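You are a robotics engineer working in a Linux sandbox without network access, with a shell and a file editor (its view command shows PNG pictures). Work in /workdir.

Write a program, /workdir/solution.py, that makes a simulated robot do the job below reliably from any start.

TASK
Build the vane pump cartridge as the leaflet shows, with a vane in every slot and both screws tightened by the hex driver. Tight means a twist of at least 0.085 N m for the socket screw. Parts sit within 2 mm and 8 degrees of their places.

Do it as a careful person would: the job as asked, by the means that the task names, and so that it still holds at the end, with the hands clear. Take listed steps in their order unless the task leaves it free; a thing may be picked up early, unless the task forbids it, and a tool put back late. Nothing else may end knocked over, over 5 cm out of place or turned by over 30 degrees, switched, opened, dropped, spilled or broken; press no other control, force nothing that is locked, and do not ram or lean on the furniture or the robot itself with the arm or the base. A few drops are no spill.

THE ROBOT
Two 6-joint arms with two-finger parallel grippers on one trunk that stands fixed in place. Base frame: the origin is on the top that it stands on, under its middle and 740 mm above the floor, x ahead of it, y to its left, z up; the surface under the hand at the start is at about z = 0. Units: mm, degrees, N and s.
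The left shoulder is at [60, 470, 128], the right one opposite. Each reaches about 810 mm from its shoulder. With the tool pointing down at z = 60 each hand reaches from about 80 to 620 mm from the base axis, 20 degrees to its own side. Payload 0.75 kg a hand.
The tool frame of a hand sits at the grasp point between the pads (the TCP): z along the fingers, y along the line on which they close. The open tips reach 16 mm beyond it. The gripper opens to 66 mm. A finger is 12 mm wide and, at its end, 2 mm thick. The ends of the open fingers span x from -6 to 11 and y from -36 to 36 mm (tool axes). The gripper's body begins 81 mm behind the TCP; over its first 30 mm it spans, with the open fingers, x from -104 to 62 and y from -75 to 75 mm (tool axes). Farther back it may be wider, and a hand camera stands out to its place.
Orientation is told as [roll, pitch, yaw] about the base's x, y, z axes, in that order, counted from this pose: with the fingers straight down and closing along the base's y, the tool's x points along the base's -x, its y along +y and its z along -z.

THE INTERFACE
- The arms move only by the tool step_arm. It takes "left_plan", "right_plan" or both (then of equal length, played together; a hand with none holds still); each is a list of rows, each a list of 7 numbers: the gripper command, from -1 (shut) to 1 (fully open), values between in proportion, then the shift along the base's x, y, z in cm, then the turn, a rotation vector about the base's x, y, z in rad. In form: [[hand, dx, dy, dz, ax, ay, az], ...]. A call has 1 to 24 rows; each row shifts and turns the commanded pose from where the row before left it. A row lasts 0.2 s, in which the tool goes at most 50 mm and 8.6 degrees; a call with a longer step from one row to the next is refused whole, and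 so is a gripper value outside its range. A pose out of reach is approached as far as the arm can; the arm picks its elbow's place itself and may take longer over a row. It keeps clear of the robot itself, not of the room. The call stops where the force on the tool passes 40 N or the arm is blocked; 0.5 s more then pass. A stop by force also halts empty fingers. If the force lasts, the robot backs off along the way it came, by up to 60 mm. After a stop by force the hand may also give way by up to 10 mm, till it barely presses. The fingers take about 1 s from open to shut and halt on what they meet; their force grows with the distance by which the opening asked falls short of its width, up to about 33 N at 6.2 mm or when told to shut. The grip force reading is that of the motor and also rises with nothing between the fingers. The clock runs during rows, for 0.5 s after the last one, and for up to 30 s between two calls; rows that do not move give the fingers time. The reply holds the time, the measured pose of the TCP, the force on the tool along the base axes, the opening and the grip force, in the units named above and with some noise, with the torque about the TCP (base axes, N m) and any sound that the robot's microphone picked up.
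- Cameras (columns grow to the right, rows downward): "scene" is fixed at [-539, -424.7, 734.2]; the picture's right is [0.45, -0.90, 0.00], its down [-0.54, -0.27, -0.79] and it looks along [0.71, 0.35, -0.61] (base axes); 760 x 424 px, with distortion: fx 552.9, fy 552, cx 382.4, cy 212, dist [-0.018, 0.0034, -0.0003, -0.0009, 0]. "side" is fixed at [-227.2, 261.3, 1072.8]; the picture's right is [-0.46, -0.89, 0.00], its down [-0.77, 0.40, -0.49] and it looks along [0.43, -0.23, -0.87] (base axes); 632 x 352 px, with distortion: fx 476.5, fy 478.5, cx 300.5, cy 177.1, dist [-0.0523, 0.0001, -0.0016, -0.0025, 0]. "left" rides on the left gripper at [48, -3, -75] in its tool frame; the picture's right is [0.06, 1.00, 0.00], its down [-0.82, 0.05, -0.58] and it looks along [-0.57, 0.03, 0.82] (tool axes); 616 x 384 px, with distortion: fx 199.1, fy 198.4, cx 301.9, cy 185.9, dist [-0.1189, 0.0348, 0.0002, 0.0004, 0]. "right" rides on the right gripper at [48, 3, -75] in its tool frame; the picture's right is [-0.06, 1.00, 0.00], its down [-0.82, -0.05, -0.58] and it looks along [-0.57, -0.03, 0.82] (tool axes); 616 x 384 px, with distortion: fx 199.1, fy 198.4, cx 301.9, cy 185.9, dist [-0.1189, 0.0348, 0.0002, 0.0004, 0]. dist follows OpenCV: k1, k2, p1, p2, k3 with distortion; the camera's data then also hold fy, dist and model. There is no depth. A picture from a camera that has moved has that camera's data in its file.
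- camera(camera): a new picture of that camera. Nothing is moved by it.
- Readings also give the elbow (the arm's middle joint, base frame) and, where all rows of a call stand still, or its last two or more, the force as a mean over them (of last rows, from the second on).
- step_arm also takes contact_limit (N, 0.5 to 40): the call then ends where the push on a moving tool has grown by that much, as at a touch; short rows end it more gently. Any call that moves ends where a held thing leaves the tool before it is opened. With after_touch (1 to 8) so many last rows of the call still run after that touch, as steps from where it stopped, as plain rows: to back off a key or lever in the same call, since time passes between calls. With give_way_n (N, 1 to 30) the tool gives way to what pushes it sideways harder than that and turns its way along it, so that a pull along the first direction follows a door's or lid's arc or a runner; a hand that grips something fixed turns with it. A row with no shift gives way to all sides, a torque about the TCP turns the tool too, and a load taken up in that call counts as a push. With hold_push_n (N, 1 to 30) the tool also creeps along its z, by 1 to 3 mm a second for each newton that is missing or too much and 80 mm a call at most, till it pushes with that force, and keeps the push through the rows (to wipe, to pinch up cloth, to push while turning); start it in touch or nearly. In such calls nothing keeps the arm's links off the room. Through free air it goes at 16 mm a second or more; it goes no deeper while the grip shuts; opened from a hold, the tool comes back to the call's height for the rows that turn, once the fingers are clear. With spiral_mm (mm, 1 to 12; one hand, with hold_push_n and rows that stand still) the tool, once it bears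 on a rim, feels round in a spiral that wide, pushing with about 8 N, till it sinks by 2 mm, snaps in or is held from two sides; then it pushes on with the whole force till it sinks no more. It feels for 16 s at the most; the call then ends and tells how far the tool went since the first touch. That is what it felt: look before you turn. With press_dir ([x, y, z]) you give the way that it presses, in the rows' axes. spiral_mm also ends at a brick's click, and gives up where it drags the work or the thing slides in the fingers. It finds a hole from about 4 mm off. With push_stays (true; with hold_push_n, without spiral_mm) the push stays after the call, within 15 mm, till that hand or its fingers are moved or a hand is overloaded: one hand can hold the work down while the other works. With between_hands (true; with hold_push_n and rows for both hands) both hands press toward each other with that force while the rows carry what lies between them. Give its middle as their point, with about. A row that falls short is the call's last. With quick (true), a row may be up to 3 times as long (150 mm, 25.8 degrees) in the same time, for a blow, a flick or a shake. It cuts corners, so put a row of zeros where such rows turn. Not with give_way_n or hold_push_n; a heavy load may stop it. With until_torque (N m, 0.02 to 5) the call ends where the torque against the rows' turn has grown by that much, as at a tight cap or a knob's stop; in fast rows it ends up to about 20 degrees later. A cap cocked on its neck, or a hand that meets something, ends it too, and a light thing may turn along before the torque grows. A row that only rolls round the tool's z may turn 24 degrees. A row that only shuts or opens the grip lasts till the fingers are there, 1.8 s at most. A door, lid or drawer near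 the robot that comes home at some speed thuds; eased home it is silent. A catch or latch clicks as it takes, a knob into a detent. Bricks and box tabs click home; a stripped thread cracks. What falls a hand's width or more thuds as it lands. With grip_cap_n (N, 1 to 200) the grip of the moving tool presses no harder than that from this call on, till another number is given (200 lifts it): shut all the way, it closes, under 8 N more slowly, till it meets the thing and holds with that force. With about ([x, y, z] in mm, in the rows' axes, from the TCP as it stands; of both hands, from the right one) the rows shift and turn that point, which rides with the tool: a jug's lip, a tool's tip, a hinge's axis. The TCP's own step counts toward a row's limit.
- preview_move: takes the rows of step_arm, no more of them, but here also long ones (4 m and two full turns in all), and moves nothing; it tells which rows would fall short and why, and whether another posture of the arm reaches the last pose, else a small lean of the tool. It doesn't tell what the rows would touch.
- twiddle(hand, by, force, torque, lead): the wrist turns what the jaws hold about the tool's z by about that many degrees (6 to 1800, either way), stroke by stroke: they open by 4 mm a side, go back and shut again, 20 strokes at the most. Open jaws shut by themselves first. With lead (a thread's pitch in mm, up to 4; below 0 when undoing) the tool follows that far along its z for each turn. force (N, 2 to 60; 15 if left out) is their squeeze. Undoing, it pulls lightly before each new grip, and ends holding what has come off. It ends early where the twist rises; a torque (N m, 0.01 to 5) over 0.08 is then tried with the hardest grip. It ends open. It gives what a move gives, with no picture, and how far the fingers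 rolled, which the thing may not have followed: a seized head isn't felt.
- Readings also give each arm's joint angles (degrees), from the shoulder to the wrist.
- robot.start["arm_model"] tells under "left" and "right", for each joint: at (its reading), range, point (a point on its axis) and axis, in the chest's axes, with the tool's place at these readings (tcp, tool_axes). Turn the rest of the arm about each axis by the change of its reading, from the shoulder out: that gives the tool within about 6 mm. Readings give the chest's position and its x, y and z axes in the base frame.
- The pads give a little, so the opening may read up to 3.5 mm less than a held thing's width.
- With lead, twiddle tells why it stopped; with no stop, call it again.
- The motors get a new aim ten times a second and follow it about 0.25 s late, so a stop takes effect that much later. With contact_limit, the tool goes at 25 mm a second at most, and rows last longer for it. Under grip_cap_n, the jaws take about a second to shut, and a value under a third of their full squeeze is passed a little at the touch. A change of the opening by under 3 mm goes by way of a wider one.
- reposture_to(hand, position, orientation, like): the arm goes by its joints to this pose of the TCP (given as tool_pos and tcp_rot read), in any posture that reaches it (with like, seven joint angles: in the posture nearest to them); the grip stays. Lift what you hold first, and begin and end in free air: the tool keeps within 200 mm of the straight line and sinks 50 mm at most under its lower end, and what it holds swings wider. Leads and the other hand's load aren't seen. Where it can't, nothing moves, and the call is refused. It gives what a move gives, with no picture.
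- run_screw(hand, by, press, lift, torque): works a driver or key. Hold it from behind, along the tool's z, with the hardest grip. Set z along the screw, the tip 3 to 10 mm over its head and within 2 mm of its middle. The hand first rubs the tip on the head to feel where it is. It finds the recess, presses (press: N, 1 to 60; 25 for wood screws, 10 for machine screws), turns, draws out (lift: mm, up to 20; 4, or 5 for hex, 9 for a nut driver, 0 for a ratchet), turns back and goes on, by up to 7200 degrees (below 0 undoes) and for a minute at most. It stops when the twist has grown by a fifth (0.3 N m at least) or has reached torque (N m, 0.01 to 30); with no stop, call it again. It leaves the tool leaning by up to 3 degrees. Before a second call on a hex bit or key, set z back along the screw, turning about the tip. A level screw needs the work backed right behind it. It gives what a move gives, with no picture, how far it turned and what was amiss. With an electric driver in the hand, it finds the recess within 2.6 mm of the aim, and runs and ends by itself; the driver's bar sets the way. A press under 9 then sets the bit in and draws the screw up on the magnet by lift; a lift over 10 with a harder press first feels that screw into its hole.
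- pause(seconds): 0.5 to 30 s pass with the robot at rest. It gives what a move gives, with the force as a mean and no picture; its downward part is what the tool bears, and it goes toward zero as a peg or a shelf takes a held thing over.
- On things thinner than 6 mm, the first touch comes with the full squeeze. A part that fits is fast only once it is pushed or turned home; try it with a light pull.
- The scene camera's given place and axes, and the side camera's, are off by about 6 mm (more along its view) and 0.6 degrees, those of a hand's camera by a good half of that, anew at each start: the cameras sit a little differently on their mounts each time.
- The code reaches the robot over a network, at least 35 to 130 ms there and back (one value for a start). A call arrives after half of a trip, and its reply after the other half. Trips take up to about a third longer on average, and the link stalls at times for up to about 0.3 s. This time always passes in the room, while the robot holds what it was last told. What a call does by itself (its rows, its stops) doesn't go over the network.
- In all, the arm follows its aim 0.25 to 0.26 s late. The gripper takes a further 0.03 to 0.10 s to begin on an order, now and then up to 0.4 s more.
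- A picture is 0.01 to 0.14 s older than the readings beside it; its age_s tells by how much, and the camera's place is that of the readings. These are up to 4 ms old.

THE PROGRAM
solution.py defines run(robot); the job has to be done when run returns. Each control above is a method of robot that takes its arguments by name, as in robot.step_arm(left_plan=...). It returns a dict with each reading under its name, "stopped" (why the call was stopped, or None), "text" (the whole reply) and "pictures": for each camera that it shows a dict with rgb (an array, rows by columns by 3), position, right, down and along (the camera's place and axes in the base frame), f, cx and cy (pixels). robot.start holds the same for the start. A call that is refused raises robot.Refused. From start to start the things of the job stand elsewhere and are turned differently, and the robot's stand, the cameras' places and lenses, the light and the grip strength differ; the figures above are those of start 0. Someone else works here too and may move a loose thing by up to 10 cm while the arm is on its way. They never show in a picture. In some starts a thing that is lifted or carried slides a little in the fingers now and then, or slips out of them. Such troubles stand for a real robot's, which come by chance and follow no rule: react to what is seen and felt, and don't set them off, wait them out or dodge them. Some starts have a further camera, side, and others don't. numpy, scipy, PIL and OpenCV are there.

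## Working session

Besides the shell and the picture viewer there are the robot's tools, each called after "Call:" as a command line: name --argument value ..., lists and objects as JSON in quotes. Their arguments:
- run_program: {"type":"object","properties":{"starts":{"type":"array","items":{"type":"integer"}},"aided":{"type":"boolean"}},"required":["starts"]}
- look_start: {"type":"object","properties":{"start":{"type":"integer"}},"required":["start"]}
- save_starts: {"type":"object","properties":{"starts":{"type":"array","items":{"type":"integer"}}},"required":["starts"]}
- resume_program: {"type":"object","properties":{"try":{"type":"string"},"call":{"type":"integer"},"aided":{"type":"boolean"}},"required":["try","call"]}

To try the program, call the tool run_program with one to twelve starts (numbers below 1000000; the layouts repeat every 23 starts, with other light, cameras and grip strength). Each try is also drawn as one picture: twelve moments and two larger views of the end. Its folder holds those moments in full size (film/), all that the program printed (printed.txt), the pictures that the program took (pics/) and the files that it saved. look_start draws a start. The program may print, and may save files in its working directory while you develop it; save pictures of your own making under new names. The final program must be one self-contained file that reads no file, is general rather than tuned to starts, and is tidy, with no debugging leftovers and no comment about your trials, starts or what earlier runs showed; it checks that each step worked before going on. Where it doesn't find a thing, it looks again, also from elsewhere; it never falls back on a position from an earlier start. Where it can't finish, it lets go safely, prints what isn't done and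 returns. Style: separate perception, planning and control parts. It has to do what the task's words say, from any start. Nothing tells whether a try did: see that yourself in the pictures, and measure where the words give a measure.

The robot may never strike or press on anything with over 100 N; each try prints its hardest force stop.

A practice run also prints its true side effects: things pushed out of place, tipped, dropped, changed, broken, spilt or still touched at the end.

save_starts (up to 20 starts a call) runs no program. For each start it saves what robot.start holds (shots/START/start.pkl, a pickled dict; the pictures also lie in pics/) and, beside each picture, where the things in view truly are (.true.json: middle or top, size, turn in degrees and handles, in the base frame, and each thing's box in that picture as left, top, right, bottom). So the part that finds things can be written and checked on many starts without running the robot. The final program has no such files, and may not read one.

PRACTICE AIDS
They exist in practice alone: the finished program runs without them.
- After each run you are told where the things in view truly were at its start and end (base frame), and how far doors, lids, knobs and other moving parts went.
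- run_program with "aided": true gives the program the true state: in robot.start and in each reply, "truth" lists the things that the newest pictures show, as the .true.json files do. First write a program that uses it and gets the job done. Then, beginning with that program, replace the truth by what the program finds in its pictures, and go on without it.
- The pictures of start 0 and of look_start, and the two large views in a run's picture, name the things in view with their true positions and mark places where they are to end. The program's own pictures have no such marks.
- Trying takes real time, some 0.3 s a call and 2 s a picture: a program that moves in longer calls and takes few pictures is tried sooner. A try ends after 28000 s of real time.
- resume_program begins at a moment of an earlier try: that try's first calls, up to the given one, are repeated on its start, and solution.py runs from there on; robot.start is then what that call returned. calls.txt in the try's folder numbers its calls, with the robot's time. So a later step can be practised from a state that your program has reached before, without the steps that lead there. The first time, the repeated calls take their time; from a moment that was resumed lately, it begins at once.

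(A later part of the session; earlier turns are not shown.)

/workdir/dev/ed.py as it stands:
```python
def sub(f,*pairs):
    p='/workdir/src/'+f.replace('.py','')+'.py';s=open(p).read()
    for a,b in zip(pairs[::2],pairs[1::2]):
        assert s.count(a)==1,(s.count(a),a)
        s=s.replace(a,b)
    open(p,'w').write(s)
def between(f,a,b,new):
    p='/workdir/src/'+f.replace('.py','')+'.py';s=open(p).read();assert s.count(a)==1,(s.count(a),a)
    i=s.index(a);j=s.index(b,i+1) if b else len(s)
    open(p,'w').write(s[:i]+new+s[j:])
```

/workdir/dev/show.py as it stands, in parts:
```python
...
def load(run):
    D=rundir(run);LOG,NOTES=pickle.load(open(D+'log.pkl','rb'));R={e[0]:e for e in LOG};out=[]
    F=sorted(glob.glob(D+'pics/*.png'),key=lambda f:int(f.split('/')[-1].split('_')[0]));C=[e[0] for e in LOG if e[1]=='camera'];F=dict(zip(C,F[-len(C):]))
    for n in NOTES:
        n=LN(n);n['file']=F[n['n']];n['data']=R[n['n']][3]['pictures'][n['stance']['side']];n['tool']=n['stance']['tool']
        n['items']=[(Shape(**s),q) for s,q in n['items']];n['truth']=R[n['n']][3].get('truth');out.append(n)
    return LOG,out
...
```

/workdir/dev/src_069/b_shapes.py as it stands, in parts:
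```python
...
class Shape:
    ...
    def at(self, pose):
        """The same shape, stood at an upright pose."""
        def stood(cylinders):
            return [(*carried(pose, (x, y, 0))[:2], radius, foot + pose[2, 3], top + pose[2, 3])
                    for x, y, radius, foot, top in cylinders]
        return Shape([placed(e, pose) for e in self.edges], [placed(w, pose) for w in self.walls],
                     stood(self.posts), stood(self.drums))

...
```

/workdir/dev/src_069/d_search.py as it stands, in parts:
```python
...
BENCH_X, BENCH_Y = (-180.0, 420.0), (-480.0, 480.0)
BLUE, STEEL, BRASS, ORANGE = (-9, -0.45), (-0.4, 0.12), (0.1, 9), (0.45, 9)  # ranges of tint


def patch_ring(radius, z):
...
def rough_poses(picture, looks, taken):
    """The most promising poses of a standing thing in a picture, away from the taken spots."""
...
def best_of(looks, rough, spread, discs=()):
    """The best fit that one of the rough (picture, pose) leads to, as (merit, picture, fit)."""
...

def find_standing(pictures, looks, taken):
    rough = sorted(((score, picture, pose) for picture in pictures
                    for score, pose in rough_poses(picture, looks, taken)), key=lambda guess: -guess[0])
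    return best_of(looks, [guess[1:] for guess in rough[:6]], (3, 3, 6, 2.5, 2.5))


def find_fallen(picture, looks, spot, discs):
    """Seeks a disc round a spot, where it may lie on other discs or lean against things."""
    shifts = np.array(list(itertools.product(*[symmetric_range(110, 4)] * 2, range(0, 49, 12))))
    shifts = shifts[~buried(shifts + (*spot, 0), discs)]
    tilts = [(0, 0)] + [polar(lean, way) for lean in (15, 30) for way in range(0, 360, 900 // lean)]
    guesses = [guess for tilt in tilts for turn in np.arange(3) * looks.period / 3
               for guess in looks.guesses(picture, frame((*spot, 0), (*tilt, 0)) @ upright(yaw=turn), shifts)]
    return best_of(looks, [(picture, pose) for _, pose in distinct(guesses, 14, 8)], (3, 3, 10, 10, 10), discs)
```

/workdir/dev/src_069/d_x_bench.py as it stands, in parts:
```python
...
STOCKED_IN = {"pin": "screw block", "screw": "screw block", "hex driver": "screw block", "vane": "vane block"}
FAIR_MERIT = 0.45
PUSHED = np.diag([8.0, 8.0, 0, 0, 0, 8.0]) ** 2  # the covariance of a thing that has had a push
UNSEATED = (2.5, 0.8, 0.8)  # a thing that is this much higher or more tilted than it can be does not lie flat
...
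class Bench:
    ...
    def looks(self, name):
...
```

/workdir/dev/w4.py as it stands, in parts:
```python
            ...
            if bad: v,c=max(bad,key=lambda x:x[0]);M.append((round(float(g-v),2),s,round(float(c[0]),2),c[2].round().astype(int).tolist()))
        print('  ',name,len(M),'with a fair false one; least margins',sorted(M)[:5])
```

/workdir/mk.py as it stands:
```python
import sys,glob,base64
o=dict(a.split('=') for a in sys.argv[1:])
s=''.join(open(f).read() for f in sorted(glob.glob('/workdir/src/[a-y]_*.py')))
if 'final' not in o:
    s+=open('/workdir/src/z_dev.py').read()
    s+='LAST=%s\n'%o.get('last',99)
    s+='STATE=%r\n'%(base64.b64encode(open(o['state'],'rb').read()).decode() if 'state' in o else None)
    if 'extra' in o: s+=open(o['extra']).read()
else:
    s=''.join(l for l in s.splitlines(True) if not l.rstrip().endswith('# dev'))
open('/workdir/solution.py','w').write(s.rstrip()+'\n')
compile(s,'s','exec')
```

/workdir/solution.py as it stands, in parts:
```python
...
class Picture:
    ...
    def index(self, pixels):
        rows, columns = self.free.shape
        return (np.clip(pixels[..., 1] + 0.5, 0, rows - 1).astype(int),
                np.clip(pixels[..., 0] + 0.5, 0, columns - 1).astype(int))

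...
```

```bash
cd /workdir && python3 - <<'E'
import pickle,numpy as np
R=pickle.load(open('/workdir/dev/w3.pkl','rb'))
F=[(round(float(c[4])),round(float(c[0]),2),s,c[2].round().astype(int).tolist()) for s,o in R for c in o['top plate'] if c[0]>=.45 and c[3]>=45]
print('false top plates (distance, merit, start, place):');print(sorted(F))
for name in R[0][1]:
    B=[max([c for c in o[name] if c[3]<45],key=lambda c:c[0],default=(0,0,0,0,0))+(s,) for s,o in R]
    print(name,'least merits',sorted((round(float(b[0]),2),b[5]) for b in B)[:5],'farthest',sorted((round(float(b[4])),b[5]) for b in B)[-5:])
for s,o in R:
    if s in (133,159):print(s,[(round(float(c[0]),2),c[1],c[2].round().astype(int).tolist(),round(float(c[4]))) for c in o['top plate']])
def rule(C,bonus,slope,free):
    out=[]
    for c in C:
        if c[0]<.45: continue
        agreed=any(d[1]!=c[1] and np.linalg.norm(d[2]-c[2])<35 for d in C)
        out.append((c[0]+bonus*agreed-slope*max(0,c[4]-free)*(not agreed),c))
    return out
for a in ((.1,0,0),(0,.0006,0),(0,.001,0),(.1,.002,200),(.1,.001,150)):
    print(a)
    for name in ('cam ring','top plate'):
        M=[]
        for s,o in R:
            sc=rule(o[name],*a);g=max([v for v,c in sc if c[3]<45],default=0);bad=[v for v,c in sc if c[3]>=45]
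            if bad:M.append((round(float(g-max(bad)),2),s))
        print('   ',name,sorted(M)[:6])
E
grep -n "def offset" -A4 src/a_head.py
```

```text
false top plates (distance, merit, start, place):
[(199, 0.49, 90, [127, 38]), (229, 0.55, 130, [355, 107]), (236, 0.59, 153, [362, 108]), (239, 0.5, 127, [-101, -115]), (239, 0.55, 107, [364, 112]), (246, 0.53, 150, [-110, -118]), (266, 0.53, 159, [418, 25]), (273, 0.55, 169, [423, -41]), (273, 0.6, 146, [421, -35]), (275, 0.48, 124, [415, 128]), (277, 0.49, 113, [414, 34]), (277, 0.55, 142, [410, 263]), (278, 0.55, 112, [427, 11]), (278, 0.58, 135, [428, 15]), (279, 0.46, 132, [404, 217]), (279, 0.54, 162, [-147, -142]), (280, 0.5, 170, [417, 133]), (280, 0.56, 139, [-148, -141]), (281, 0.59, 89, [429, 16]), (282, 0.52, 147, [418, 136]), (282, 0.57, 90, [420, 31]), (283, 0.46, 140, [417, 145]), (283, 0.52, 159, [422, 32]), (283, 0.55, 163, [412, 121]), (284, 0.51, 136, [423, 30]), (284, 0.56, 165, [416, 264]), (285, 0.49, 163, [421, 141]), (288, 0.46, 155, [408, 192]), (289, 0.46, 155, [413, 215]), (292, 0.47, 174, [127, 131]), (292, 0.58, 162, [261, -106]), (293, 0.55, 140, [422, 125]), (293, 0.61, 139, [258, -104]), (300, 0.46, 175, [103, 248]), (311, 0.46, 129, [100, 257]), (319, 0.47, 113, [281, 243]), (322, 0.46, 149, [-181, -77]), (323, 0.48, 133, [-171, -72]), (324, 0.46, 164, [77, -266]), (324, 0.49, 172, [-179, -69]), (326, 0.47, 159, [287, 247]), (327, 0.45, 90, [288, 247]), (327, 0.47, 162, [41, -158]), (331, 0.48, 136, [291, 250])]
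port plate least merits [(0.69, 107), (0.69, 173), (0.7, 127), (0.72, 145), (0.72, 150)] farthest [(312, 89), (316, 135), (317, 112), (334, 160), (340, 139)]
cam ring least merits [(0.68, 107), (0.68, 132), (0.69, 131), (0.69, 143), (0.69, 155)] farthest [(325, 132), (325, 138), (326, 140), (330, 134), (372, 141)]
rotor least merits [(0.44, 154), (0.64, 134), (0.65, 131), (0.65, 131), (0.66, 128)] farthest [(203, 131), (203, 137), (218, 160), (255, 138), (279, 154)]
top plate least merits [(0.48, 133), (0.55, 134), (0.55, 169), (0.56, 113), (0.56, 159)] farthest [(301, 133), (302, 166), (303, 143), (310, 165), (334, 107)]
133 [(0.48, 4, [-62, -280], 301), (0.31, 3, [-59, 130], 225), (0.38, 3, [-3, -256], 340), (0.35, 5, [-17, 59], 358), (0.35, 1, [9, 13], 283), (0.48, 7, [-171, -72], 323)]
159 [(0.47, 7, [287, 247], 326), (0.53, 3, [418, 25], 266), (0.56, 1, [296, 287], 164), (0.52, 7, [422, 32], 283), (0.48, 0, [290, 298], 106), (0.33, 5, [413, -174], 298)]
(0.1, 0, 0)
    cam ring [(0.21, 143), (0.21, 166), (0.3, 107), (0.31, 132), (0.35, 135), (0.36, 165)]
    top plate [(-0.0, 133), (0.03, 159), (0.1, 169), (0.12, 142), (0.12, 163), (0.13, 146)]
(0, 0.0006, 0)
    cam ring [(0.21, 143), (0.21, 166), (0.35, 135), (0.37, 132), (0.4, 107), (0.45, 142)]
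    top plate [(0.01, 133), (0.03, 159), (0.12, 163), (0.15, 140), (0.16, 124), (0.16, 169)]
(0, 0.001, 0)
    cam ring [(0.21, 143), (0.21, 166), (0.35, 135), (0.47, 132), (0.53, 107), (0.56, 142)]
    top plate [(0.02, 133), (0.03, 159), (0.12, 163), (0.15, 140), (0.16, 124), (0.18, 155)]
(0.1, 0.002, 200)
    cam ring [(0.21, 143), (0.21, 166), (0.35, 135), (0.43, 132), (0.54, 142), (0.55, 107)]
    top plate [(0.03, 159), (0.04, 133), (0.12, 163), (0.15, 140), (0.16, 124), (0.18, 155)]
(0.1, 0.001, 150)
    cam ring [(0.21, 143), (0.21, 166), (0.35, 135), (0.42, 132), (0.48, 107), (0.51, 142)]
    top plate [(0.02, 133), (0.03, 159), (0.12, 163), (0.15, 140), (0.16, 124), (0.18, 155)]
82:def offset(pose, other):
83-    """How far two poses of a disc differ in place and in tilt, as a length."""
84-    return norm((pose - other)[:3, 2:] * (DISC_RADIUS, 1))
85-
86-
```

```bash
cd /workdir && python3 - <<'E'
exec(open('dev/ed.py').read())
sub('d_search','''def find_standing(pictures, looks, taken):
    rough = sorted(((score, picture, pose) for picture in pictures
                    for score, pose in rough_poses(picture, looks, taken)), key=lambda guess: -guess[0])
    return best_of(looks, [guess[1:] for guess in rough[:6]], (3, 3, 6, 2.5, 2.5))
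''','''def find_standing(pictures, looks, taken):
    """The best (merit, picture, fit) at the most credible place.

    A drawing on the leaflet can pass for the thing, but only from afar or from one side.
    """
    rough = sorted(((score, picture, pose) for picture in pictures
                    for score, pose in rough_poses(picture, looks, taken)), key=lambda guess: -guess[0])
    found = [best_of(looks, [guess[1:]], (3, 3, 6, 2.5, 2.5)) for guess in rough[:6]]
    fair = [candidate for candidate in found if candidate[0] >= FAIR_MERIT]
    if not fair:
        return 0.0, None, None

    def found_at(pose):
        return [(merit, picture, fit) for merit, picture, fit in found
                if fit and norm((fit.pose - pose)[:2, 3]) < looks.size + 20]

    def credit(candidate):
        merit, picture, fit = candidate
        seen_twice = any(other is not picture for _, other, _ in found_at(fit.pose))
        return merit + 0.1 * seen_twice - 0.002 * max(0.0, norm((picture.camera - fit.pose)[:2, 3]) - 200)

    _, _, credible = max(fair, key=credit)
    return max(found_at(credible.pose), key=lambda candidate: candidate[0])
''')
sub('d_x_bench','FAIR_MERIT = 0.45\n','')
sub('d_search','''  # ranges of tint
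''','''  # ranges of tint
FAIR_MERIT = 0.45
''')
import pickle,numpy as np
R=pickle.load(open('/workdir/dev/w3.pkl','rb'))
for name in R[0][1]:
    M=[];ch=[];rad=(22 if name=='rotor' else 42)+20
    for s,o in R:
        C=o[name];at=lambda c:[d for d in C if np.linalg.norm(d[2]-c[2])<rad]
        sc=[(c[0]+.1*any(d[1]!=c[1] for d in at(c))-.002*max(0,c[4]-200),c) for c in C if c[0]>=.45]
        if not sc: continue
        new=max(at(max(sc,key=lambda x:x[0])[1]),key=lambda c:c[0]);old=max(C,key=lambda c:c[0])
        if new is not old: ch.append((s,round(float(old[3])),round(float(new[3]))))
        g=max([v for v,c in sc if c[3]<45],default=0);bad=[v for v,c in sc if c[3]>=45]
        if bad:M.append((round(float(g-max(bad)),2),s))
    print(name,'least margins',sorted(M)[:6],'changed (start, error before, after)',ch)
E
export OMP_NUM_THREADS=1 OPENBLAS_NUM_THREADS=1; timeout 570 python3 dev/w1.py 069 071 > dev/w1_new.txt; python3 - <<'E'
import pickle,numpy as np
A=pickle.load(open('/workdir/dev/w1_keep.pkl','rb'));B=pickle.load(open('/workdir/dev/w1.pkl','rb'));same=0
for (D,a,_),(_,b,_) in zip(A,B):
    for x,y in zip(a,b):
        if x[:6]!=y[:6]: print(D.split('/')[-2],x[:6],'->',y[:6])
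        else: same+=1
print('unchanged',same)
E
wc -l dev/w1_new.txt
```

```text
port plate least margins [] changed (start, error before, after) []
cam ring least margins [(0.38, 143), (0.42, 132), (0.43, 166), (0.46, 142), (0.54, 135), (0.55, 107)] changed (start, error before, after) []
rotor least margins [] changed (start, error before, after) []
top plate least margins [(0.04, 133), (0.16, 159), (0.21, 90), (0.24, 107), (0.24, 169), (0.27, 146)] changed (start, error before, after) [(133, 274, 40), (169, 273, 23)]
069_start154 ('rotor', False, np.float64(0.44), -1, 0, 0) -> ('rotor', False, 0.0, -1, 0, 0)
071_start169 ('top plate', True, np.float64(0.55), 283, 1, 0) -> ('top plate', True, np.float64(0.55), 6, 3, 2)
unchanged 136
23 dev/w1_new.txt
```

```bash
cd /workdir && python3 dev/lint.py; python3 mk.py final=1 && diff dev/final_069.py solution.py; python3 -c "import solution"; grep -nE "# dev|say\(|note\(|sabotage|truth|open\(" solution.py; awk 'length>120' solution.py | wc -l; cp solution.py dev/final_072.py; cp -r src dev/src_072
```

```text
unused globals []
2320 lines
726a727
> FAIR_MERIT = 0.45
819a821,824
>     """The best (merit, picture, fit) at the most credible place.
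> 
>     A drawing on the leaflet can pass for the thing, but only from afar or from one side.
>     """
822c827,842
<     return best_of(looks, [guess[1:] for guess in rough[:6]], (3, 3, 6, 2.5, 2.5))
---
>     found = [best_of(looks, [guess[1:]], (3, 3, 6, 2.5, 2.5)) for guess in rough[:6]]
>     fair = [candidate for candidate in found if candidate[0] >= FAIR_MERIT]
>     if not fair:
>         return 0.0, None, None
> 
>     def found_at(pose):
>         return [(merit, picture, fit) for merit, picture, fit in found
>                 if fit and norm((fit.pose - pose)[:2, 3]) < looks.size + 20]
> 
>     def credit(candidate):
>         merit, picture, fit = candidate
>         seen_twice = any(other is not picture for _, other, _ in found_at(fit.pose))
>         return merit + 0.1 * seen_twice - 0.002 * max(0.0, norm((picture.camera - fit.pose)[:2, 3]) - 200)
> 
>     _, _, credible = max(fair, key=credit)
>     return max(found_at(credible.pose), key=lambda candidate: candidate[0])
982d1001
< FAIR_MERIT = 0.45
0
```

Call:
run_program --starts '[185,186,188,192,193,196,198,199,200,202,204,205]'

```text
start 185: the program ran to its end; ended at 1426 s after 917 calls; force stops 0; side effects: none; picture: runs/072_start185/film.png
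truly, at the start (base frame, mm): port plate middle [176.0, 24.0, 16.0], turned -167.0 degrees; cam ring middle [224.0, -116.0, 10.0], turned 35.0 degrees; slotted rotor middle [250.0, -302.0, 10.0], turned -20.0 degrees; top plate middle [-3.0, -184.0, 12.0], turned 131.0 degrees; vane middle [162.0, 167.0, 14.0], turned 150.0 degrees; vane middle [179.0, 197.0, 14.0], turned 150.0 degrees; vane middle [196.0, 226.0, 14.0], turned 150.0 degrees; vane middle [213.0, 256.0, 14.0], turned 150.0 degrees; vane middle [230.0, 285.0, 14.0], turned 150.0 degrees; vane middle [126.0, 188.0, 14.0], turned 150.0 degrees; vane middle [143.0, 218.0, 14.0], turned 150.0 degrees; vane middle [160.0, 247.0, 14.0], turned 150.0 degrees; vane middle [177.0, 277.0, 14.0], turned 150.0 degrees; vane middle [193.0, 306.0, 14.0], turned 150.0 degrees; locating pin middle [28.0, 150.0, 24.0], turned 93.0 degrees; locating pin middle [26.0, 188.0, 24.0], turned 93.0 degrees
truly, at the end (base frame, mm): port plate middle [179.0, 26.0, 16.0], turned -168.0 degrees; cam ring middle [178.0, 26.0, 24.0], turned -168.0 degrees; slotted rotor middle [179.0, 26.0, 24.0], turned -22.0 degrees; top plate middle [179.0, 26.0, 46.0], turned -168.0 degrees; socket screw middle [201.0, 1.0, 29.0], turned 74.0 degrees; socket screw middle [156.0, 52.0, 29.0], turned 97.0 degrees; hex driver middle [20.0, 320.0, 71.0], turned -26.0 degrees; vane block middle [177.0, 241.0, 5.0], turned 60.0 degrees; screw block middle [24.0, 235.0, 17.0], turned 93.0 degrees
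The cartridge is built, both screws are tight and the driver is back in its holder.

start 186: the program ran to its end; ended at 1740 s after 1170 calls; force stops 0; side effects: none; picture: runs/072_start186/film.png
truly, at the start (base frame, mm): port plate middle [257.0, 170.0, 16.0], turned 148.0 degrees; cam ring middle [252.0, 19.0, 10.0], turned -116.0 degrees; slotted rotor middle [25.0, 221.0, 10.0], turned -138.0 degrees; top plate middle [179.0, 336.0, 12.0], turned -100.0 degrees; locating pin middle [287.0, -133.0, 24.0], turned -119.0 degrees; locating pin middle [269.0, -166.0, 24.0], turned -119.0 degrees; socket screw middle [251.0, -199.0, 25.0], turned -119.0 degrees; socket screw middle [233.0, -233.0, 25.0], turned -119.0 degrees; hex driver middle [206.0, -282.0, 71.0], turned -119.0 degrees; lid middle [550.0, -550.0, 153.0], turned -85.0 degrees; screw block middle [247.0, -207.0, 17.0], turned -119.0 degrees; penetrating oil can middle [550.0, -550.0, 81.0], turned -85.0 degrees; oil can middle [550.0, 770.0, 93.0], turned -95.0 degrees; vane block middle [77.0, -253.0, 5.0], turned -81.0 degrees; torch middle [770.0, 410.0, 22.0], turned 115.0 degrees
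truly, at the end (base frame, mm): port plate middle [154.0, -28.0, 16.0], turned -130.0 degrees; cam ring middle [155.0, -27.0, 24.0], turned -130.0 degrees; slotted rotor middle [155.0, -28.0, 24.0], turned -165.0 degrees; top plate middle [155.0, -27.0, 46.0], turned -129.0 degrees; locating pin middle [158.0, -61.0, 24.0], turned -28.0 degrees; locating pin middle [152.0, 7.0, 24.0], turned -111.0 degrees; socket screw middle [188.0, -33.0, 29.0], turned -174.0 degrees; socket screw middle [121.0, -22.0, 29.0], turned 91.0 degrees; hex driver middle [205.0, -283.0, 71.0], turned -118.0 degrees; screw block middle [245.0, -210.0, 17.0], turned -119.0 degrees; vane block middle [77.0, -251.0, 5.0], turned -85.0 degrees; lid middle [550.0, -550.0, 153.0], turned -85.0 degrees; penetrating oil can middle [550.0, -550.0, 81.0], turned -85.0 degrees
The cartridge is built, both screws are tight and the driver is back in its holder.

start 188: the program ran to its end; ended at 1878 s after 1280 calls; force stops 0; side effects: none; picture: runs/072_start188/film.png
truly, at the start (base frame, mm): port plate middle [116.0, 28.0, 16.0], turned -19.0 degrees; cam ring middle [270.0, 189.0, 10.0], turned -176.0 degrees; slotted rotor middle [120.0, 275.0, 10.0], turned -79.0 degrees; top plate middle [-5.0, 235.0, 12.0], turned -87.0 degrees; vane middle [5.0, -159.0, 14.0], turned 23.0 degrees; vane middle [18.0, -191.0, 14.0], turned 23.0 degrees; vane middle [31.0, -222.0, 14.0], turned 23.0 degrees; vane middle [44.0, -253.0, 14.0], turned 23.0 degrees; vane middle [57.0, -285.0, 14.0], turned 23.0 degrees; vane middle [43.0, -143.0, 14.0], turned 23.0 degrees; vane middle [56.0, -175.0, 14.0], turned 23.0 degrees; vane middle [70.0, -206.0, 14.0], turned 23.0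 degrees; vane middle [83.0, -237.0, 14.0], turned 23.0 degrees; vane middle [96.0, -269.0, 14.0], turned 23.0 degrees; locating pin middle [187.0, -86.0, 24.0], turned -83.0 degrees; locating pin middle [192.0, -123.0, 24.0], turned -83.0 degrees
truly, at the end (base frame, mm): port plate middle [144.0, 22.0, 16.0], turned 50.0 degrees; cam ring middle [144.0, 22.0, 24.0], turned -130.0 degrees; slotted rotor middle [144.0, 22.0, 24.0], turned -63.0 degrees; top plate middle [144.0, 21.0, 46.0], turned -130.0 degrees; locating pin middle [141.0, 55.0, 24.0], turned -47.0 degrees; locating pin middle [147.0, -12.0, 24.0], turned 110.0 degrees; socket screw middle [111.0, 28.0, 29.0], turned -114.0 degrees; socket screw middle [178.0, 16.0, 29.0], turned -39.0 degrees; hex driver middle [208.0, -257.0, 71.0], turned -83.0 degrees; lid middle [550.0, -450.0, 153.0], turned -85.0 degrees; penetrating oil can middle [550.0, -450.0, 81.0], turned -85.0 degrees; screw block middle [197.0, -172.0, 17.0], turned -83.0 degrees; vane block middle [58.0, -209.0, 5.0], turned -67.0 degrees; leaflet middle [445.0, 155.0, 133.0], turned -88.0 degrees
The cartridge is built, both screws are tight and the driver is back in its holder.

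start 192: the program ran to its end; ended at 1693 s after 1131 calls; force stops 0; side effects: none; picture: runs/072_start192/film.png
truly, at the start (base frame, mm): port plate middle [177.0, -11.0, 16.0], turned -153.0 degrees; cam ring middle [85.0, 239.0, 10.0], turned 137.0 degrees; slotted rotor middle [18.0, 103.0, 10.0], turned -123.0 degrees; top plate middle [323.0, 213.0, 12.0], turned -174.0 degrees; vane middle [45.0, -112.0, 14.0], turned -2.0 degrees; vane middle [44.0, -146.0, 14.0], turned -2.0 degrees; vane middle [43.0, -180.0, 14.0], turned -2.0 degrees; vane middle [43.0, -214.0, 14.0], turned -2.0 degrees; vane middle [42.0, -248.0, 14.0], turned -2.0 degrees; vane middle [87.0, -113.0, 14.0], turned -2.0 degrees; vane middle [86.0, -147.0, 14.0], turned -2.0 degrees; vane middle [85.0, -181.0, 14.0], turned -2.0 degrees; vane middle [84.0, -215.0, 14.0], turned -2.0 degrees; vane middle [84.0, -249.0, 14.0], turned -2.0 degrees; locating pin middle [217.0, -207.0, 24.0], turned -106.0 degrees; locating pin middle [207.0, -244.0, 24.0], turned -106.0 degrees
truly, at the end (base frame, mm): port plate middle [176.0, -11.0, 16.0], turned -155.0 degrees; cam ring middle [176.0, -10.0, 24.0], turned -154.0 degrees; slotted rotor middle [176.0, -11.0, 24.0], turned -120.0 degrees; top plate middle [175.0, -11.0, 46.0], turned -154.0 degrees; vane middle [193.0, -3.0, 24.0], turned 24.0 degrees; vane middle [174.0, 8.0, 24.0], turned 96.0 degrees; vane middle [178.0, -29.0, 24.0], turned -84.0 degrees; vane middle [188.0, -25.0, 24.0], turned -49.0 degrees; vane middle [194.0, -15.0, 24.0], turned -12.0 degrees; vane middle [185.0, 5.0, 24.0], turned 60.0 degrees; vane middle [164.0, 3.0, 24.0], turned -48.0 degrees; vane middle [158.0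, -7.0, 24.0], turned 168.0 degrees; vane middle [159.0, -18.0, 24.0], turned 23.0 degrees; vane middle [167.0, -27.0, 24.0], turned 61.0 degrees; locating pin middle [187.0, 22.0, 24.0], turned -115.0 degrees; locating pin middle [165.0, -43.0, 24.0], turned 44.0 degrees
The cartridge is built, both screws are tight and the driver is back in its holder.

start 193: the program ran to its end; ended at 1450 s after 948 calls; force stops 0; side effects: none; picture: runs/072_start193/film.png
truly, at the start (base frame, mm): port plate middle [188.0, 38.0, 16.0], turned -110.0 degrees; cam ring middle [67.0, 154.0, 10.0], turned 100.0 degrees; slotted rotor middle [53.0, 299.0, 10.0], turned 133.0 degrees; top plate middle [251.0, 213.0, 12.0], turned -175.0 degrees; vane middle [64.0, -78.0, 14.0], turned 3.0 degrees; vane middle [66.0, -112.0, 14.0], turned 3.0 degrees; vane middle [68.0, -146.0, 14.0], turned 3.0 degrees; vane middle [69.0, -180.0, 14.0], turned 3.0 degrees; vane middle [71.0, -214.0, 14.0], turned 3.0 degrees; vane middle [106.0, -76.0, 14.0], turned 3.0 degrees; vane middle [108.0, -110.0, 14.0], turned 3.0 degrees; vane middle [109.0, -144.0, 14.0], turned 3.0 degrees; vane middle [111.0, -178.0, 14.0], turned 3.0 degrees; vane middle [113.0, -212.0, 14.0], turned 3.0 degrees; locating pin middle [229.0, -73.0, 24.0], turned -79.0 degrees; locating pin middle [237.0, -111.0, 24.0], turned -79.0 degrees
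truly, at the end (base frame, mm): port plate middle [186.0, 11.0, 16.0], turned -134.0 degrees; cam ring middle [186.0, 11.0, 24.0], turned 46.0 degrees; slotted rotor middle [185.0, 11.0, 24.0], turned 83.0 degrees; top plate middle [186.0, 11.0, 46.0], turned -134.0 degrees; locating pin middle [185.0, 45.0, 24.0], turned -57.0 degrees; locating pin middle [187.0, -23.0, 24.0], turned 107.0 degrees; socket screw middle [153.0, 19.0, 29.0], turned -13.0 degrees; socket screw middle [219.0, 3.0, 29.0], turned -38.0 degrees; hex driver middle [263.0, -241.0, 71.0], turned -79.0 degrees; lid middle [550.0, -450.0, 153.0], turned -85.0 degrees; penetrating oil can middle [550.0, -450.0, 81.0], turned -85.0 degrees; screw block middle [246.0, -158.0, 17.0], turned -79.0 degrees; vane block middle [88.0, -153.0, 5.0], turned -87.0 degrees
The cartridge is built, both screws are tight and the driver is back in its holder.

start 196: the program ran to its end; ended at 1538 s after 1050 calls; force stops 0; side effects: none; picture: runs/072_start196/film.png
truly, at the start (base frame, mm): port plate middle [15.0, 136.0, 16.0], turned 75.0 degrees; cam ring middle [215.0, -227.0, 10.0], turned -101.0 degrees; slotted rotor middle [151.0, 66.0, 10.0], turned 110.0 degrees; top plate middle [144.0, -39.0, 12.0], turned -10.0 degrees; vane middle [279.0, 137.0, 14.0], turned 171.0 degrees; vane middle [284.0, 171.0, 14.0], turned 171.0 degrees; vane middle [290.0, 204.0, 14.0], turned 171.0 degrees; vane middle [295.0, 238.0, 14.0], turned 171.0 degrees; vane middle [300.0, 271.0, 14.0], turned 171.0 degrees; vane middle [238.0, 144.0, 14.0], turned 171.0 degrees; vane middle [243.0, 177.0, 14.0], turned 171.0 degrees; vane middle [248.0, 211.0, 14.0], turned 171.0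 degrees; vane middle [253.0, 244.0, 14.0], turned 171.0 degrees; vane middle [259.0, 278.0, 14.0], turned 171.0 degrees; locating pin middle [143.0, 148.0, 24.0], turned 92.0 degrees; locating pin middle [142.0, 186.0, 24.0], turned 92.0 degrees
truly, at the end (base frame, mm): port plate middle [227.0, 24.0, 16.0], turned 87.0 degrees; cam ring middle [227.0, 25.0, 24.0], turned -93.0 degrees; slotted rotor middle [228.0, 24.0, 24.0], turned 87.0 degrees; top plate middle [227.0, 24.0, 46.0], turned -93.0 degrees; vane middle [226.0, 5.0, 24.0], turned -94.0 degrees; vane middle [215.0, 9.0, 24.0], turned -129.0 degrees; vane middle [211.0, 31.0, 24.0], turned 158.0 degrees; vane middle [218.0, 40.0, 24.0], turned -58.0 degrees; vane middle [229.0, 43.0, 24.0], turned -94.0 degrees; vane middle [240.0, 39.0, 24.0], turned -129.0 degrees; vane middle [245.0, 29.0, 24.0], turned -167.0 degrees; vane middle [245.0, 18.0, 24.0], turned 158.0 degrees; vane middle [237.0, 9.0, 24.0], turned 122.0 degrees; vane middle [210.0, 20.0, 24.0], turned 15.0 degrees; locating pin middle [204.0, 50.0, 24.0], turned -77.0 degrees; locating pin middle [250.0, -1.0, 24.0], turned 131.0 degrees
The cartridge is built, both screws are tight and the driver is back in its holder.

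start 198: the program ran to its end; ended at 1768 s after 1183 calls; force stops 0; side effects: none; picture: runs/072_start198/film.png
truly, at the start (base frame, mm): port plate middle [161.0, 99.0, 16.0], turned 1.0 degrees; cam ring middle [104.0, 216.0, 10.0], turned 9.0 degrees; slotted rotor middle [-19.0, 158.0, 10.0], turned 110.0 degrees; top plate middle [287.0, 322.0, 12.0], turned -118.0 degrees; vane middle [84.0, -166.0, 14.0], turned -27.0 degrees; vane middle [69.0, -196.0, 14.0], turned -27.0 degrees; vane middle [54.0, -227.0, 14.0], turned -27.0 degrees; vane middle [39.0, -257.0, 14.0], turned -27.0 degrees; vane middle [24.0, -288.0, 14.0], turned -27.0 degrees; vane middle [122.0, -185.0, 14.0], turned -27.0 degrees; vane middle [107.0, -215.0, 14.0], turned -27.0 degrees; vane middle [91.0, -246.0, 14.0], turned -27.0 degrees; vane middle [76.0, -276.0, 14.0], turned -27.0 degrees; vane middle [61.0, -306.0, 14.0], turned -27.0 degrees; locating pin middle [207.0, 0.0, 24.0], turned -64.0 degrees; locating pin middle [223.0, -34.0, 24.0], turned -64.0 degrees
truly, at the end (base frame, mm): port plate middle [120.0, 19.0, 16.0], turned 53.0 degrees; cam ring middle [120.0, 19.0, 24.0], turned 52.0 degrees; slotted rotor middle [120.0, 19.0, 24.0], turned 87.0 degrees; top plate middle [120.0, 19.0, 46.0], turned -127.0 degrees; locating pin middle [116.0, 53.0, 24.0], turned -49.0 degrees; locating pin middle [125.0, -15.0, 24.0], turned 111.0 degrees; socket screw middle [86.0, 23.0, 29.0], turned 171.0 degrees; socket screw middle [154.0, 15.0, 29.0], turned -15.0 degrees; lid middle [550.0, -450.0, 153.0], turned -85.0 degrees; hex driver middle [281.0, -153.0, 71.0], turned -64.0 degrees; penetrating oil can middle [550.0, -450.0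, 81.0], turned -85.0 degrees; vane block middle [68.0, -209.0, 5.0], turned -118.0 degrees; screw block middle [243.0, -77.0, 17.0], turned -64.0 degrees
The cartridge is built, both screws are tight and the driver is back in its holder.

start 199: the program ran to its end; ended at 1671 s after 1142 calls; force stops 0; side effects: none; picture: runs/072_start199/film.png
truly, at the start (base frame, mm): port plate middle [228.0, 53.0, 16.0], turned -8.0 degrees; cam ring middle [63.0, 316.0, 10.0], turned 146.0 degrees; slotted rotor middle [118.0, -26.0, 10.0], turned 123.0 degrees; top plate middle [114.0, 187.0, 12.0], turned -175.0 degrees; vane middle [20.0, -118.0, 14.0], turned -5.0 degrees; vane middle [17.0, -151.0, 14.0], turned -5.0 degrees; vane middle [14.0, -185.0, 14.0], turned -5.0 degrees; vane middle [11.0, -219.0, 14.0], turned -5.0 degrees; vane middle [8.0, -253.0, 14.0], turned -5.0 degrees; vane middle [62.0, -121.0, 14.0], turned -5.0 degrees; vane middle [59.0, -155.0, 14.0], turned -5.0 degrees; vane middle [56.0, -189.0, 14.0], turned -5.0 degrees; vane middle [53.0, -223.0, 14.0], turned -5.0 degrees; vane middle [50.0, -257.0, 14.0], turned -5.0 degrees; locating pin middle [155.0, -273.0, 24.0], turned -73.0 degrees; locating pin middle [165.0, -309.0, 24.0], turned -73.0 degrees
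truly, at the end (base frame, mm): port plate middle [235.0, 0.0, 16.0], turned 40.0 degrees; cam ring middle [235.0, -1.0, 24.0], turned 40.0 degrees; slotted rotor middle [235.0, 0.0, 24.0], turned -138.0 degrees; top plate middle [235.0, -1.0, 46.0], turned -140.0 degrees; vane middle [249.0, 12.0, 24.0], turned 42.0 degrees; vane middle [228.0, 16.0, 24.0], turned 114.0 degrees; vane middle [253.0, 2.0, 24.0], turned 6.0 degrees; vane middle [215.0, -2.0, 24.0], turned 6.0 degrees; vane middle [219.0, 9.0, 24.0], turned 150.0 degrees; locating pin middle [238.0, 33.0, 24.0], turned -61.0 degrees; locating pin middle [232.0, -35.0, 24.0], turned 117.0 degrees; socket screw middle [203.0, 11.0, 29.0], turned -21.0 degrees; socket screw middle [267.0, -12.0, 29.0], turned -50.0 degrees; hex driver middle [201.0, -437.0, 71.0], turned -73.0 degrees; screw block middle [177.0, -355.0, 17.0], turned -74.0 degrees; vane block middle [35.0, -200.0, 5.0], turned -95.0 degrees
The cartridge is built, both screws are tight and the driver is back in its holder.

start 200: the program ran to its end; ended at 1587 s after 1064 calls; force stops 0; side effects: none; picture: runs/072_start200/film.png
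truly, at the start (base frame, mm): port plate middle [128.0, 36.0, 16.0], turned -112.0 degrees; cam ring middle [3.0, 134.0, 10.0], turned 113.0 degrees; slotted rotor middle [-89.0, 301.0, 10.0], turned -72.0 degrees; top plate middle [8.0, 315.0, 12.0], turned 177.0 degrees; vane middle [6.0, -99.0, 14.0], turned -3.0 degrees; vane middle [5.0, -133.0, 14.0], turned -3.0 degrees; vane middle [3.0, -167.0, 14.0], turned -3.0 degrees; vane middle [1.0, -201.0, 14.0], turned -3.0 degrees; vane middle [0.0, -235.0, 14.0], turned -3.0 degrees; vane middle [48.0, -101.0, 14.0], turned -3.0 degrees; vane middle [47.0, -135.0, 14.0], turned -3.0 degrees; vane middle [45.0, -169.0, 14.0], turned -3.0 degrees; vane middle [43.0, -203.0, 14.0], turned -3.0 degrees; vane middle [42.0, -237.0, 14.0], turned -3.0 degrees; locating pin middle [135.0, -103.0, 24.0], turned -57.0 degrees; locating pin middle [156.0, -134.0, 24.0], turned -57.0 degrees
truly, at the end (base frame, mm): port plate middle [155.0, 19.0, 16.0], turned -130.0 degrees; cam ring middle [155.0, 19.0, 24.0], turned 50.0 degrees; slotted rotor middle [155.0, 19.0, 24.0], turned -131.0 degrees; top plate middle [155.0, 19.0, 46.0], turned -130.0 degrees; locating pin middle [152.0, 53.0, 24.0], turned -49.0 degrees; locating pin middle [158.0, -15.0, 24.0], turned 51.0 degrees; socket screw middle [121.0, 25.0, 29.0], turned -70.0 degrees; socket screw middle [188.0, 13.0, 29.0], turned -25.0 degrees; hex driver middle [228.0, -246.0, 71.0], turned -57.0 degrees; lid middle [500.0, -400.0, 153.0], turned -85.0 degrees; penetrating oil can middle [500.0, -400.0, 81.0], turned -85.0 degrees; leaflet middle [430.0, 185.0, 133.0], turned -106.0 degrees; screw block middle [181.0, -175.0, 17.0], turned -57.0 degrees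; vane block middle [26.0, -193.0, 5.0], turned -95.0 degrees
The cartridge is built, both screws are tight and the driver is back in its holder.

start 202: the program ran to its end; ended at 1587 s after 1104 calls; force stops 0; side effects: none; picture: runs/072_start202/film.png
truly, at the start (base frame, mm): port plate middle [174.0, -6.0, 16.0], turned 18.0 degrees; cam ring middle [180.0, -177.0, 10.0], turned 118.0 degrees; slotted rotor middle [222.0, -354.0, 10.0], turned -95.0 degrees; top plate middle [-44.0, -315.0, 12.0], turned 141.0 degrees; vane middle [241.0, 130.0, 14.0], turned 161.0 degrees; vane middle [252.0, 162.0, 14.0], turned 161.0 degrees; vane middle [264.0, 194.0, 14.0], turned 161.0 degrees; vane middle [275.0, 226.0, 14.0], turned 161.0 degrees; vane middle [286.0, 259.0, 14.0], turned 161.0 degrees; vane middle [202.0, 144.0, 14.0], turned 161.0 degrees; vane middle [213.0, 176.0, 14.0], turned 161.0 degrees; vane middle [224.0, 208.0, 14.0], turned 161.0 degrees; vane middle [235.0, 240.0, 14.0], turned 161.0 degrees; vane middle [246.0, 272.0, 14.0], turned 161.0 degrees; locating pin middle [29.0, 94.0, 24.0], turned 94.0 degrees; locating pin middle [27.0, 132.0, 24.0], turned 94.0 degrees
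truly, at the end (base frame, mm): port plate middle [178.0, -7.0, 16.0], turned 80.0 degrees; cam ring middle [178.0, -7.0, 24.0], turned 79.0 degrees; slotted rotor middle [178.0, -7.0, 24.0], turned -99.0 degrees; top plate middle [178.0, -6.0, 46.0], turned 80.0 degrees; locating pin middle [158.0, 21.0, 24.0], turned 137.0 degrees; locating pin middle [197.0, -35.0, 24.0], turned 79.0 degrees; socket screw middle [146.0, -18.0, 29.0], turned -10.0 degrees; socket screw middle [210.0, 5.0, 29.0], turned 21.0 degrees; hex driver middle [21.0, 266.0, 71.0], turned 94.0 degrees; vane block middle [255.0, 184.0, 5.0], turned 70.0 degrees; screw block middle [25.0, 181.0, 17.0], turned 93.0 degrees
The cartridge is built, both screws are tight and the driver is back in its holder.

start 204: the program ran to its end; ended at 1669 s after 1103 calls; force stops 0; side effects: none; picture: runs/072_start204/film.png
truly, at the start (base frame, mm): port plate middle [129.0, 44.0, 16.0], turned 119.0 degrees; cam ring middle [138.0, 247.0, 10.0], turned 177.0 degrees; slotted rotor middle [125.0, 343.0, 10.0], turned 119.0 degrees; top plate middle [249.0, 8.0, 12.0], turned 8.0 degrees; vane middle [10.0, -166.0, 14.0], turned -8.0 degrees; vane middle [5.0, -200.0, 14.0], turned -8.0 degrees; vane middle [1.0, -234.0, 14.0], turned -8.0 degrees; vane middle [-4.0, -267.0, 14.0], turned -8.0 degrees; vane middle [-8.0, -301.0, 14.0], turned -8.0 degrees; vane middle [51.0, -172.0, 14.0], turned -8.0 degrees; vane middle [47.0, -205.0, 14.0], turned -8.0 degrees; vane middle [42.0, -239.0, 14.0], turned -8.0 degrees; vane middle [38.0, -273.0, 14.0], turned -8.0 degrees; vane middle [33.0, -307.0, 14.0], turned -8.0 degrees; locating pin middle [200.0, -98.0,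 24.0], turned -105.0 degrees; locating pin middle [191.0, -135.0, 24.0], turned -105.0 degrees
truly, at the end (base frame, mm): port plate middle [145.0, 21.0, 16.0], turned 50.0 degrees; cam ring middle [145.0, 21.0, 24.0], turned -130.0 degrees; slotted rotor middle [145.0, 21.0, 24.0], turned 118.0 degrees; top plate middle [146.0, 21.0, 46.0], turned 49.0 degrees; locating pin middle [148.0, -13.0, 24.0], turned 111.0 degrees; socket screw middle [112.0, 27.0, 29.0], turned -169.0 degrees; socket screw middle [179.0, 15.0, 29.0], turned -57.0 degrees; hex driver middle [156.0, -264.0, 71.0], turned -105.0 degrees; lid middle [550.0, -550.0, 153.0], turned -85.0 degrees; screw block middle [178.0, -182.0, 17.0], turned -105.0 degrees; penetrating oil can middle [550.0, -550.0, 81.0], turned -85.0 degrees; vane block middle [26.0, -214.0, 5.0], turned -96.0 degrees; leaflet middle [450.0, -79.0, 133.0], turned -93.0 degrees
The cartridge is built, both screws are tight and the driver is back in its holder.

start 205: the program ran to its end; ended at 1439 s after 974 calls; force stops 0; side effects: none; picture: runs/072_start205/film.png
truly, at the start (base frame, mm): port plate middle [130.0, -80.0, 16.0], turned -82.0 degrees; cam ring middle [118.0, 64.0, 10.0], turned -78.0 degrees; slotted rotor middle [69.0, 167.0, 10.0], turned -122.0 degrees; top plate middle [288.0, 297.0, 12.0], turned -20.0 degrees; vane middle [81.0, -282.0, 14.0], turned 25.0 degrees; vane middle [96.0, -313.0, 14.0], turned 25.0 degrees; locating pin middle [220.0, -194.0, 24.0], turned -67.0 degrees; locating pin middle [235.0, -229.0, 24.0], turned -67.0 degrees; socket screw middle [249.0, -264.0, 25.0], turned -67.0 degrees; socket screw middle [264.0, -299.0, 25.0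], turned -67.0 degrees; hex driver middle [286.0, -351.0, 71.0], turned -67.0 degrees; screw block middle [253.0, -273.0, 17.0], turned -67.0 degrees; lid middle [550.0, -500.0, 153.0], turned -85.0 degrees; penetrating oil can middle [550.0, -500.0, 81.0], turned -85.0 degrees; oil can middle [550.0, 820.0, 93.0], turned -95.0 degrees; vane block middle [48.0, -261.0, 5.0], turned -65.0 degrees
truly, at the end (base frame, mm): port plate middle [143.0, -59.0, 16.0], turned -135.0 degrees; cam ring middle [143.0, -58.0, 24.0], turned 45.0 degrees; slotted rotor middle [143.0, -59.0, 24.0], turned -63.0 degrees; top plate middle [143.0, -59.0, 46.0], turned -134.0 degrees; locating pin middle [143.0, -93.0, 24.0], turned 121.0 degrees; locating pin middle [143.0, -25.0, 24.0], turned -91.0 degrees; socket screw middle [176.0, -67.0, 29.0], turned -178.0 degrees; socket screw middle [110.0, -50.0, 29.0], turned 104.0 degrees; hex driver middle [284.0, -352.0, 71.0], turned -67.0 degrees; screw block middle [251.0, -274.0, 17.0], turned -67.0 degrees; vane block middle [50.0, -262.0, 5.0], turned -70.0 degrees; lid middle [550.0, -500.0, 153.0], turned -85.0 degrees; leaflet middle [454.0, -50.0, 133.0], turned -83.0 degrees; penetrating oil can middle [550.0, -500.0, 81.0], turned -85.0 degrees
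The cartridge is built, both screws are tight and the driver is back in its holder.
```

```bash
cd /workdir && export OMP_NUM_THREADS=1 OPENBLAS_NUM_THREADS=1; python3 dev/u1.py 072 185:179,26,-168 186:154,-28,-130 188:144,22,50 192:176,-11,-155 193:186,11,-134 196:227,24,87 198:120,19,53 199:235,0,40 200:155,19,-130 202:178,-7,80 204:145,21,50 205:143,-59,-135; cp v/a.png v/sheet072.png
cat > dev/u6.py <<'E'
import glob,json,cv2,numpy as np
ims=[]
def add(s,n,f,t):
    im=cv2.resize(np.uint8(255*(cv2.imread(f)[:300,128:488]/255)**.75),(240,200));cv2.putText(im,f'{s} {n} {t}',(3,14),0,.5,(0,0,255),1);ims.append(im)
for s in (185,186,188,192,193,196,198,199,200,202,204,205):
    D=f'/workdir/runs/072_start{s}/'
    C=[l.split() for l in open(D+'calls.txt')];C=[(int(c[0]),float(c[1]),c[3]) for c in C if c and c[0].isdigit()]
    cams=[c[0] for c in C if c[2]=='camera'];F=sorted(glob.glob(D+'pics/*.png'),key=lambda f:int(f.split('/')[-1].split('_')[0]))[-len(cams):];P=list(zip(cams,F))
    X=np.array([json.load(open(f[:-3]+'json'))['position'] for f in F]);low=X[X[:,2]<200]
    for a,b in zip(C,C[1:]):
        if a[2]=='camera' and b[1]-a[1]>9 and a[0]>40:
            i=cams.index(a[0])
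            for n,f in P[i-1:i+2]: add(s,n,f,'pause')
    Q=P[-70:];held=[]
    for n,f in Q:
        h=cv2.cvtColor(cv2.imread(f)[150:230,280:325],cv2.COLOR_BGR2HSV);held.append(((h[...,0]<16)&(h[...,1]>120)).mean()>.7)
    k=np.flatnonzero(held)
    for i in range(k[0],k[-1]):
        if not held[i] and held[i+1]: add(s,*Q[i],'regrip')
    if s in (185,192,196): add(s,*P[-1],'end')
    print(s,'low camera x range',low[:,0].min().round(),low[:,0].max().round(),''.join('.D'[int(h)] for h in held))
ims+=[0*ims[0]]*(-len(ims)%7)
cv2.imwrite('/workdir/v/mishaps072.png',np.vstack([np.hstack(ims[i:i+7]) for i in range(0,len(ims),7)]))
E
python3 dev/u6.py; cmp solution.py dev/final_072.py && cmp solution.py runs/072_start205/solution.py && echo final-in-place
```

```text
185 ['shut', 'open', 'tries'] []
186 ['shut', 'open'] []
188 ['shut', 'open'] [(142, 15)]
192 ['shut', 'open'] []
193 ['shut', 'open'] []
196 ['shut', 'open'] []
198 ['shut', 'open'] []
199 ['shut', 'open'] []
200 ['shut', 'open'] []
202 ['shut', 'open', 'tries'] []
204 ['shut', 'open'] []
205 ['shut', 'open', 'tries'] []
185 low camera x range -43.0 262.0 ........................................DDDDDDDDDDDDDDDDDDDDDDDDDDDDD.
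186 low camera x range -20.0 330.0 .................................DDDDDDDDDDDDDDDDDDDDDDDDDDDDDDDDDDDD.
188 low camera x range -46.0 214.0 ..........................DDDDDDDD.DDDDDDDDDDDDDDDDDDDDDDDDDDDDDDDDDD.
192 low camera x range -8.0 318.0 ...................DDDDDDDDDDDDDDDD.DDDDDDDD.DDDDDDDDDDDDDDDDDDDDDDDD.
193 low camera x range 24.0 250.0 ..................................DDDDDDDDDDDDDDDDDDDDDDDDDDDDDDDDDDD.
196 low camera x range -18.0 343.0 ..................................DDDDDDDDDDDDDDDDDDDDDDDDDDDDDDDDDDD.
198 low camera x range -59.0 306.0 .......................DDDDDDDDDDDDDDDDDDDDDDDDDDDDDDDDDDDDDDDDDDDDDD.
199 low camera x range -31.0 313.0 .............................DDDDDDDDDDDDDDDDDDDDDDDDDDDDDDDDDDDDDDDD.
200 low camera x range -141.0 210.0 .................................DDDDDDDDDDDDDDDDDDDDDDDDDDDDDDDDDDDD.
202 low camera x range -20.0 318.0 ............................DDDDDDDDDDDDDDDDDDDDDDDDDDDDDDDDDD.DDDDDD.
204 low camera x range -51.0 295.0 .............................DDDDDDDDDDDDDDDDDDDDDDDDDDDDDDDDD.DDDDDD.
205 low camera x range 4.0 275.0 ....................................DDDDDDDDDDDDDDDDDDDDDDDDDDDDDDDDD.
final-in-place
```

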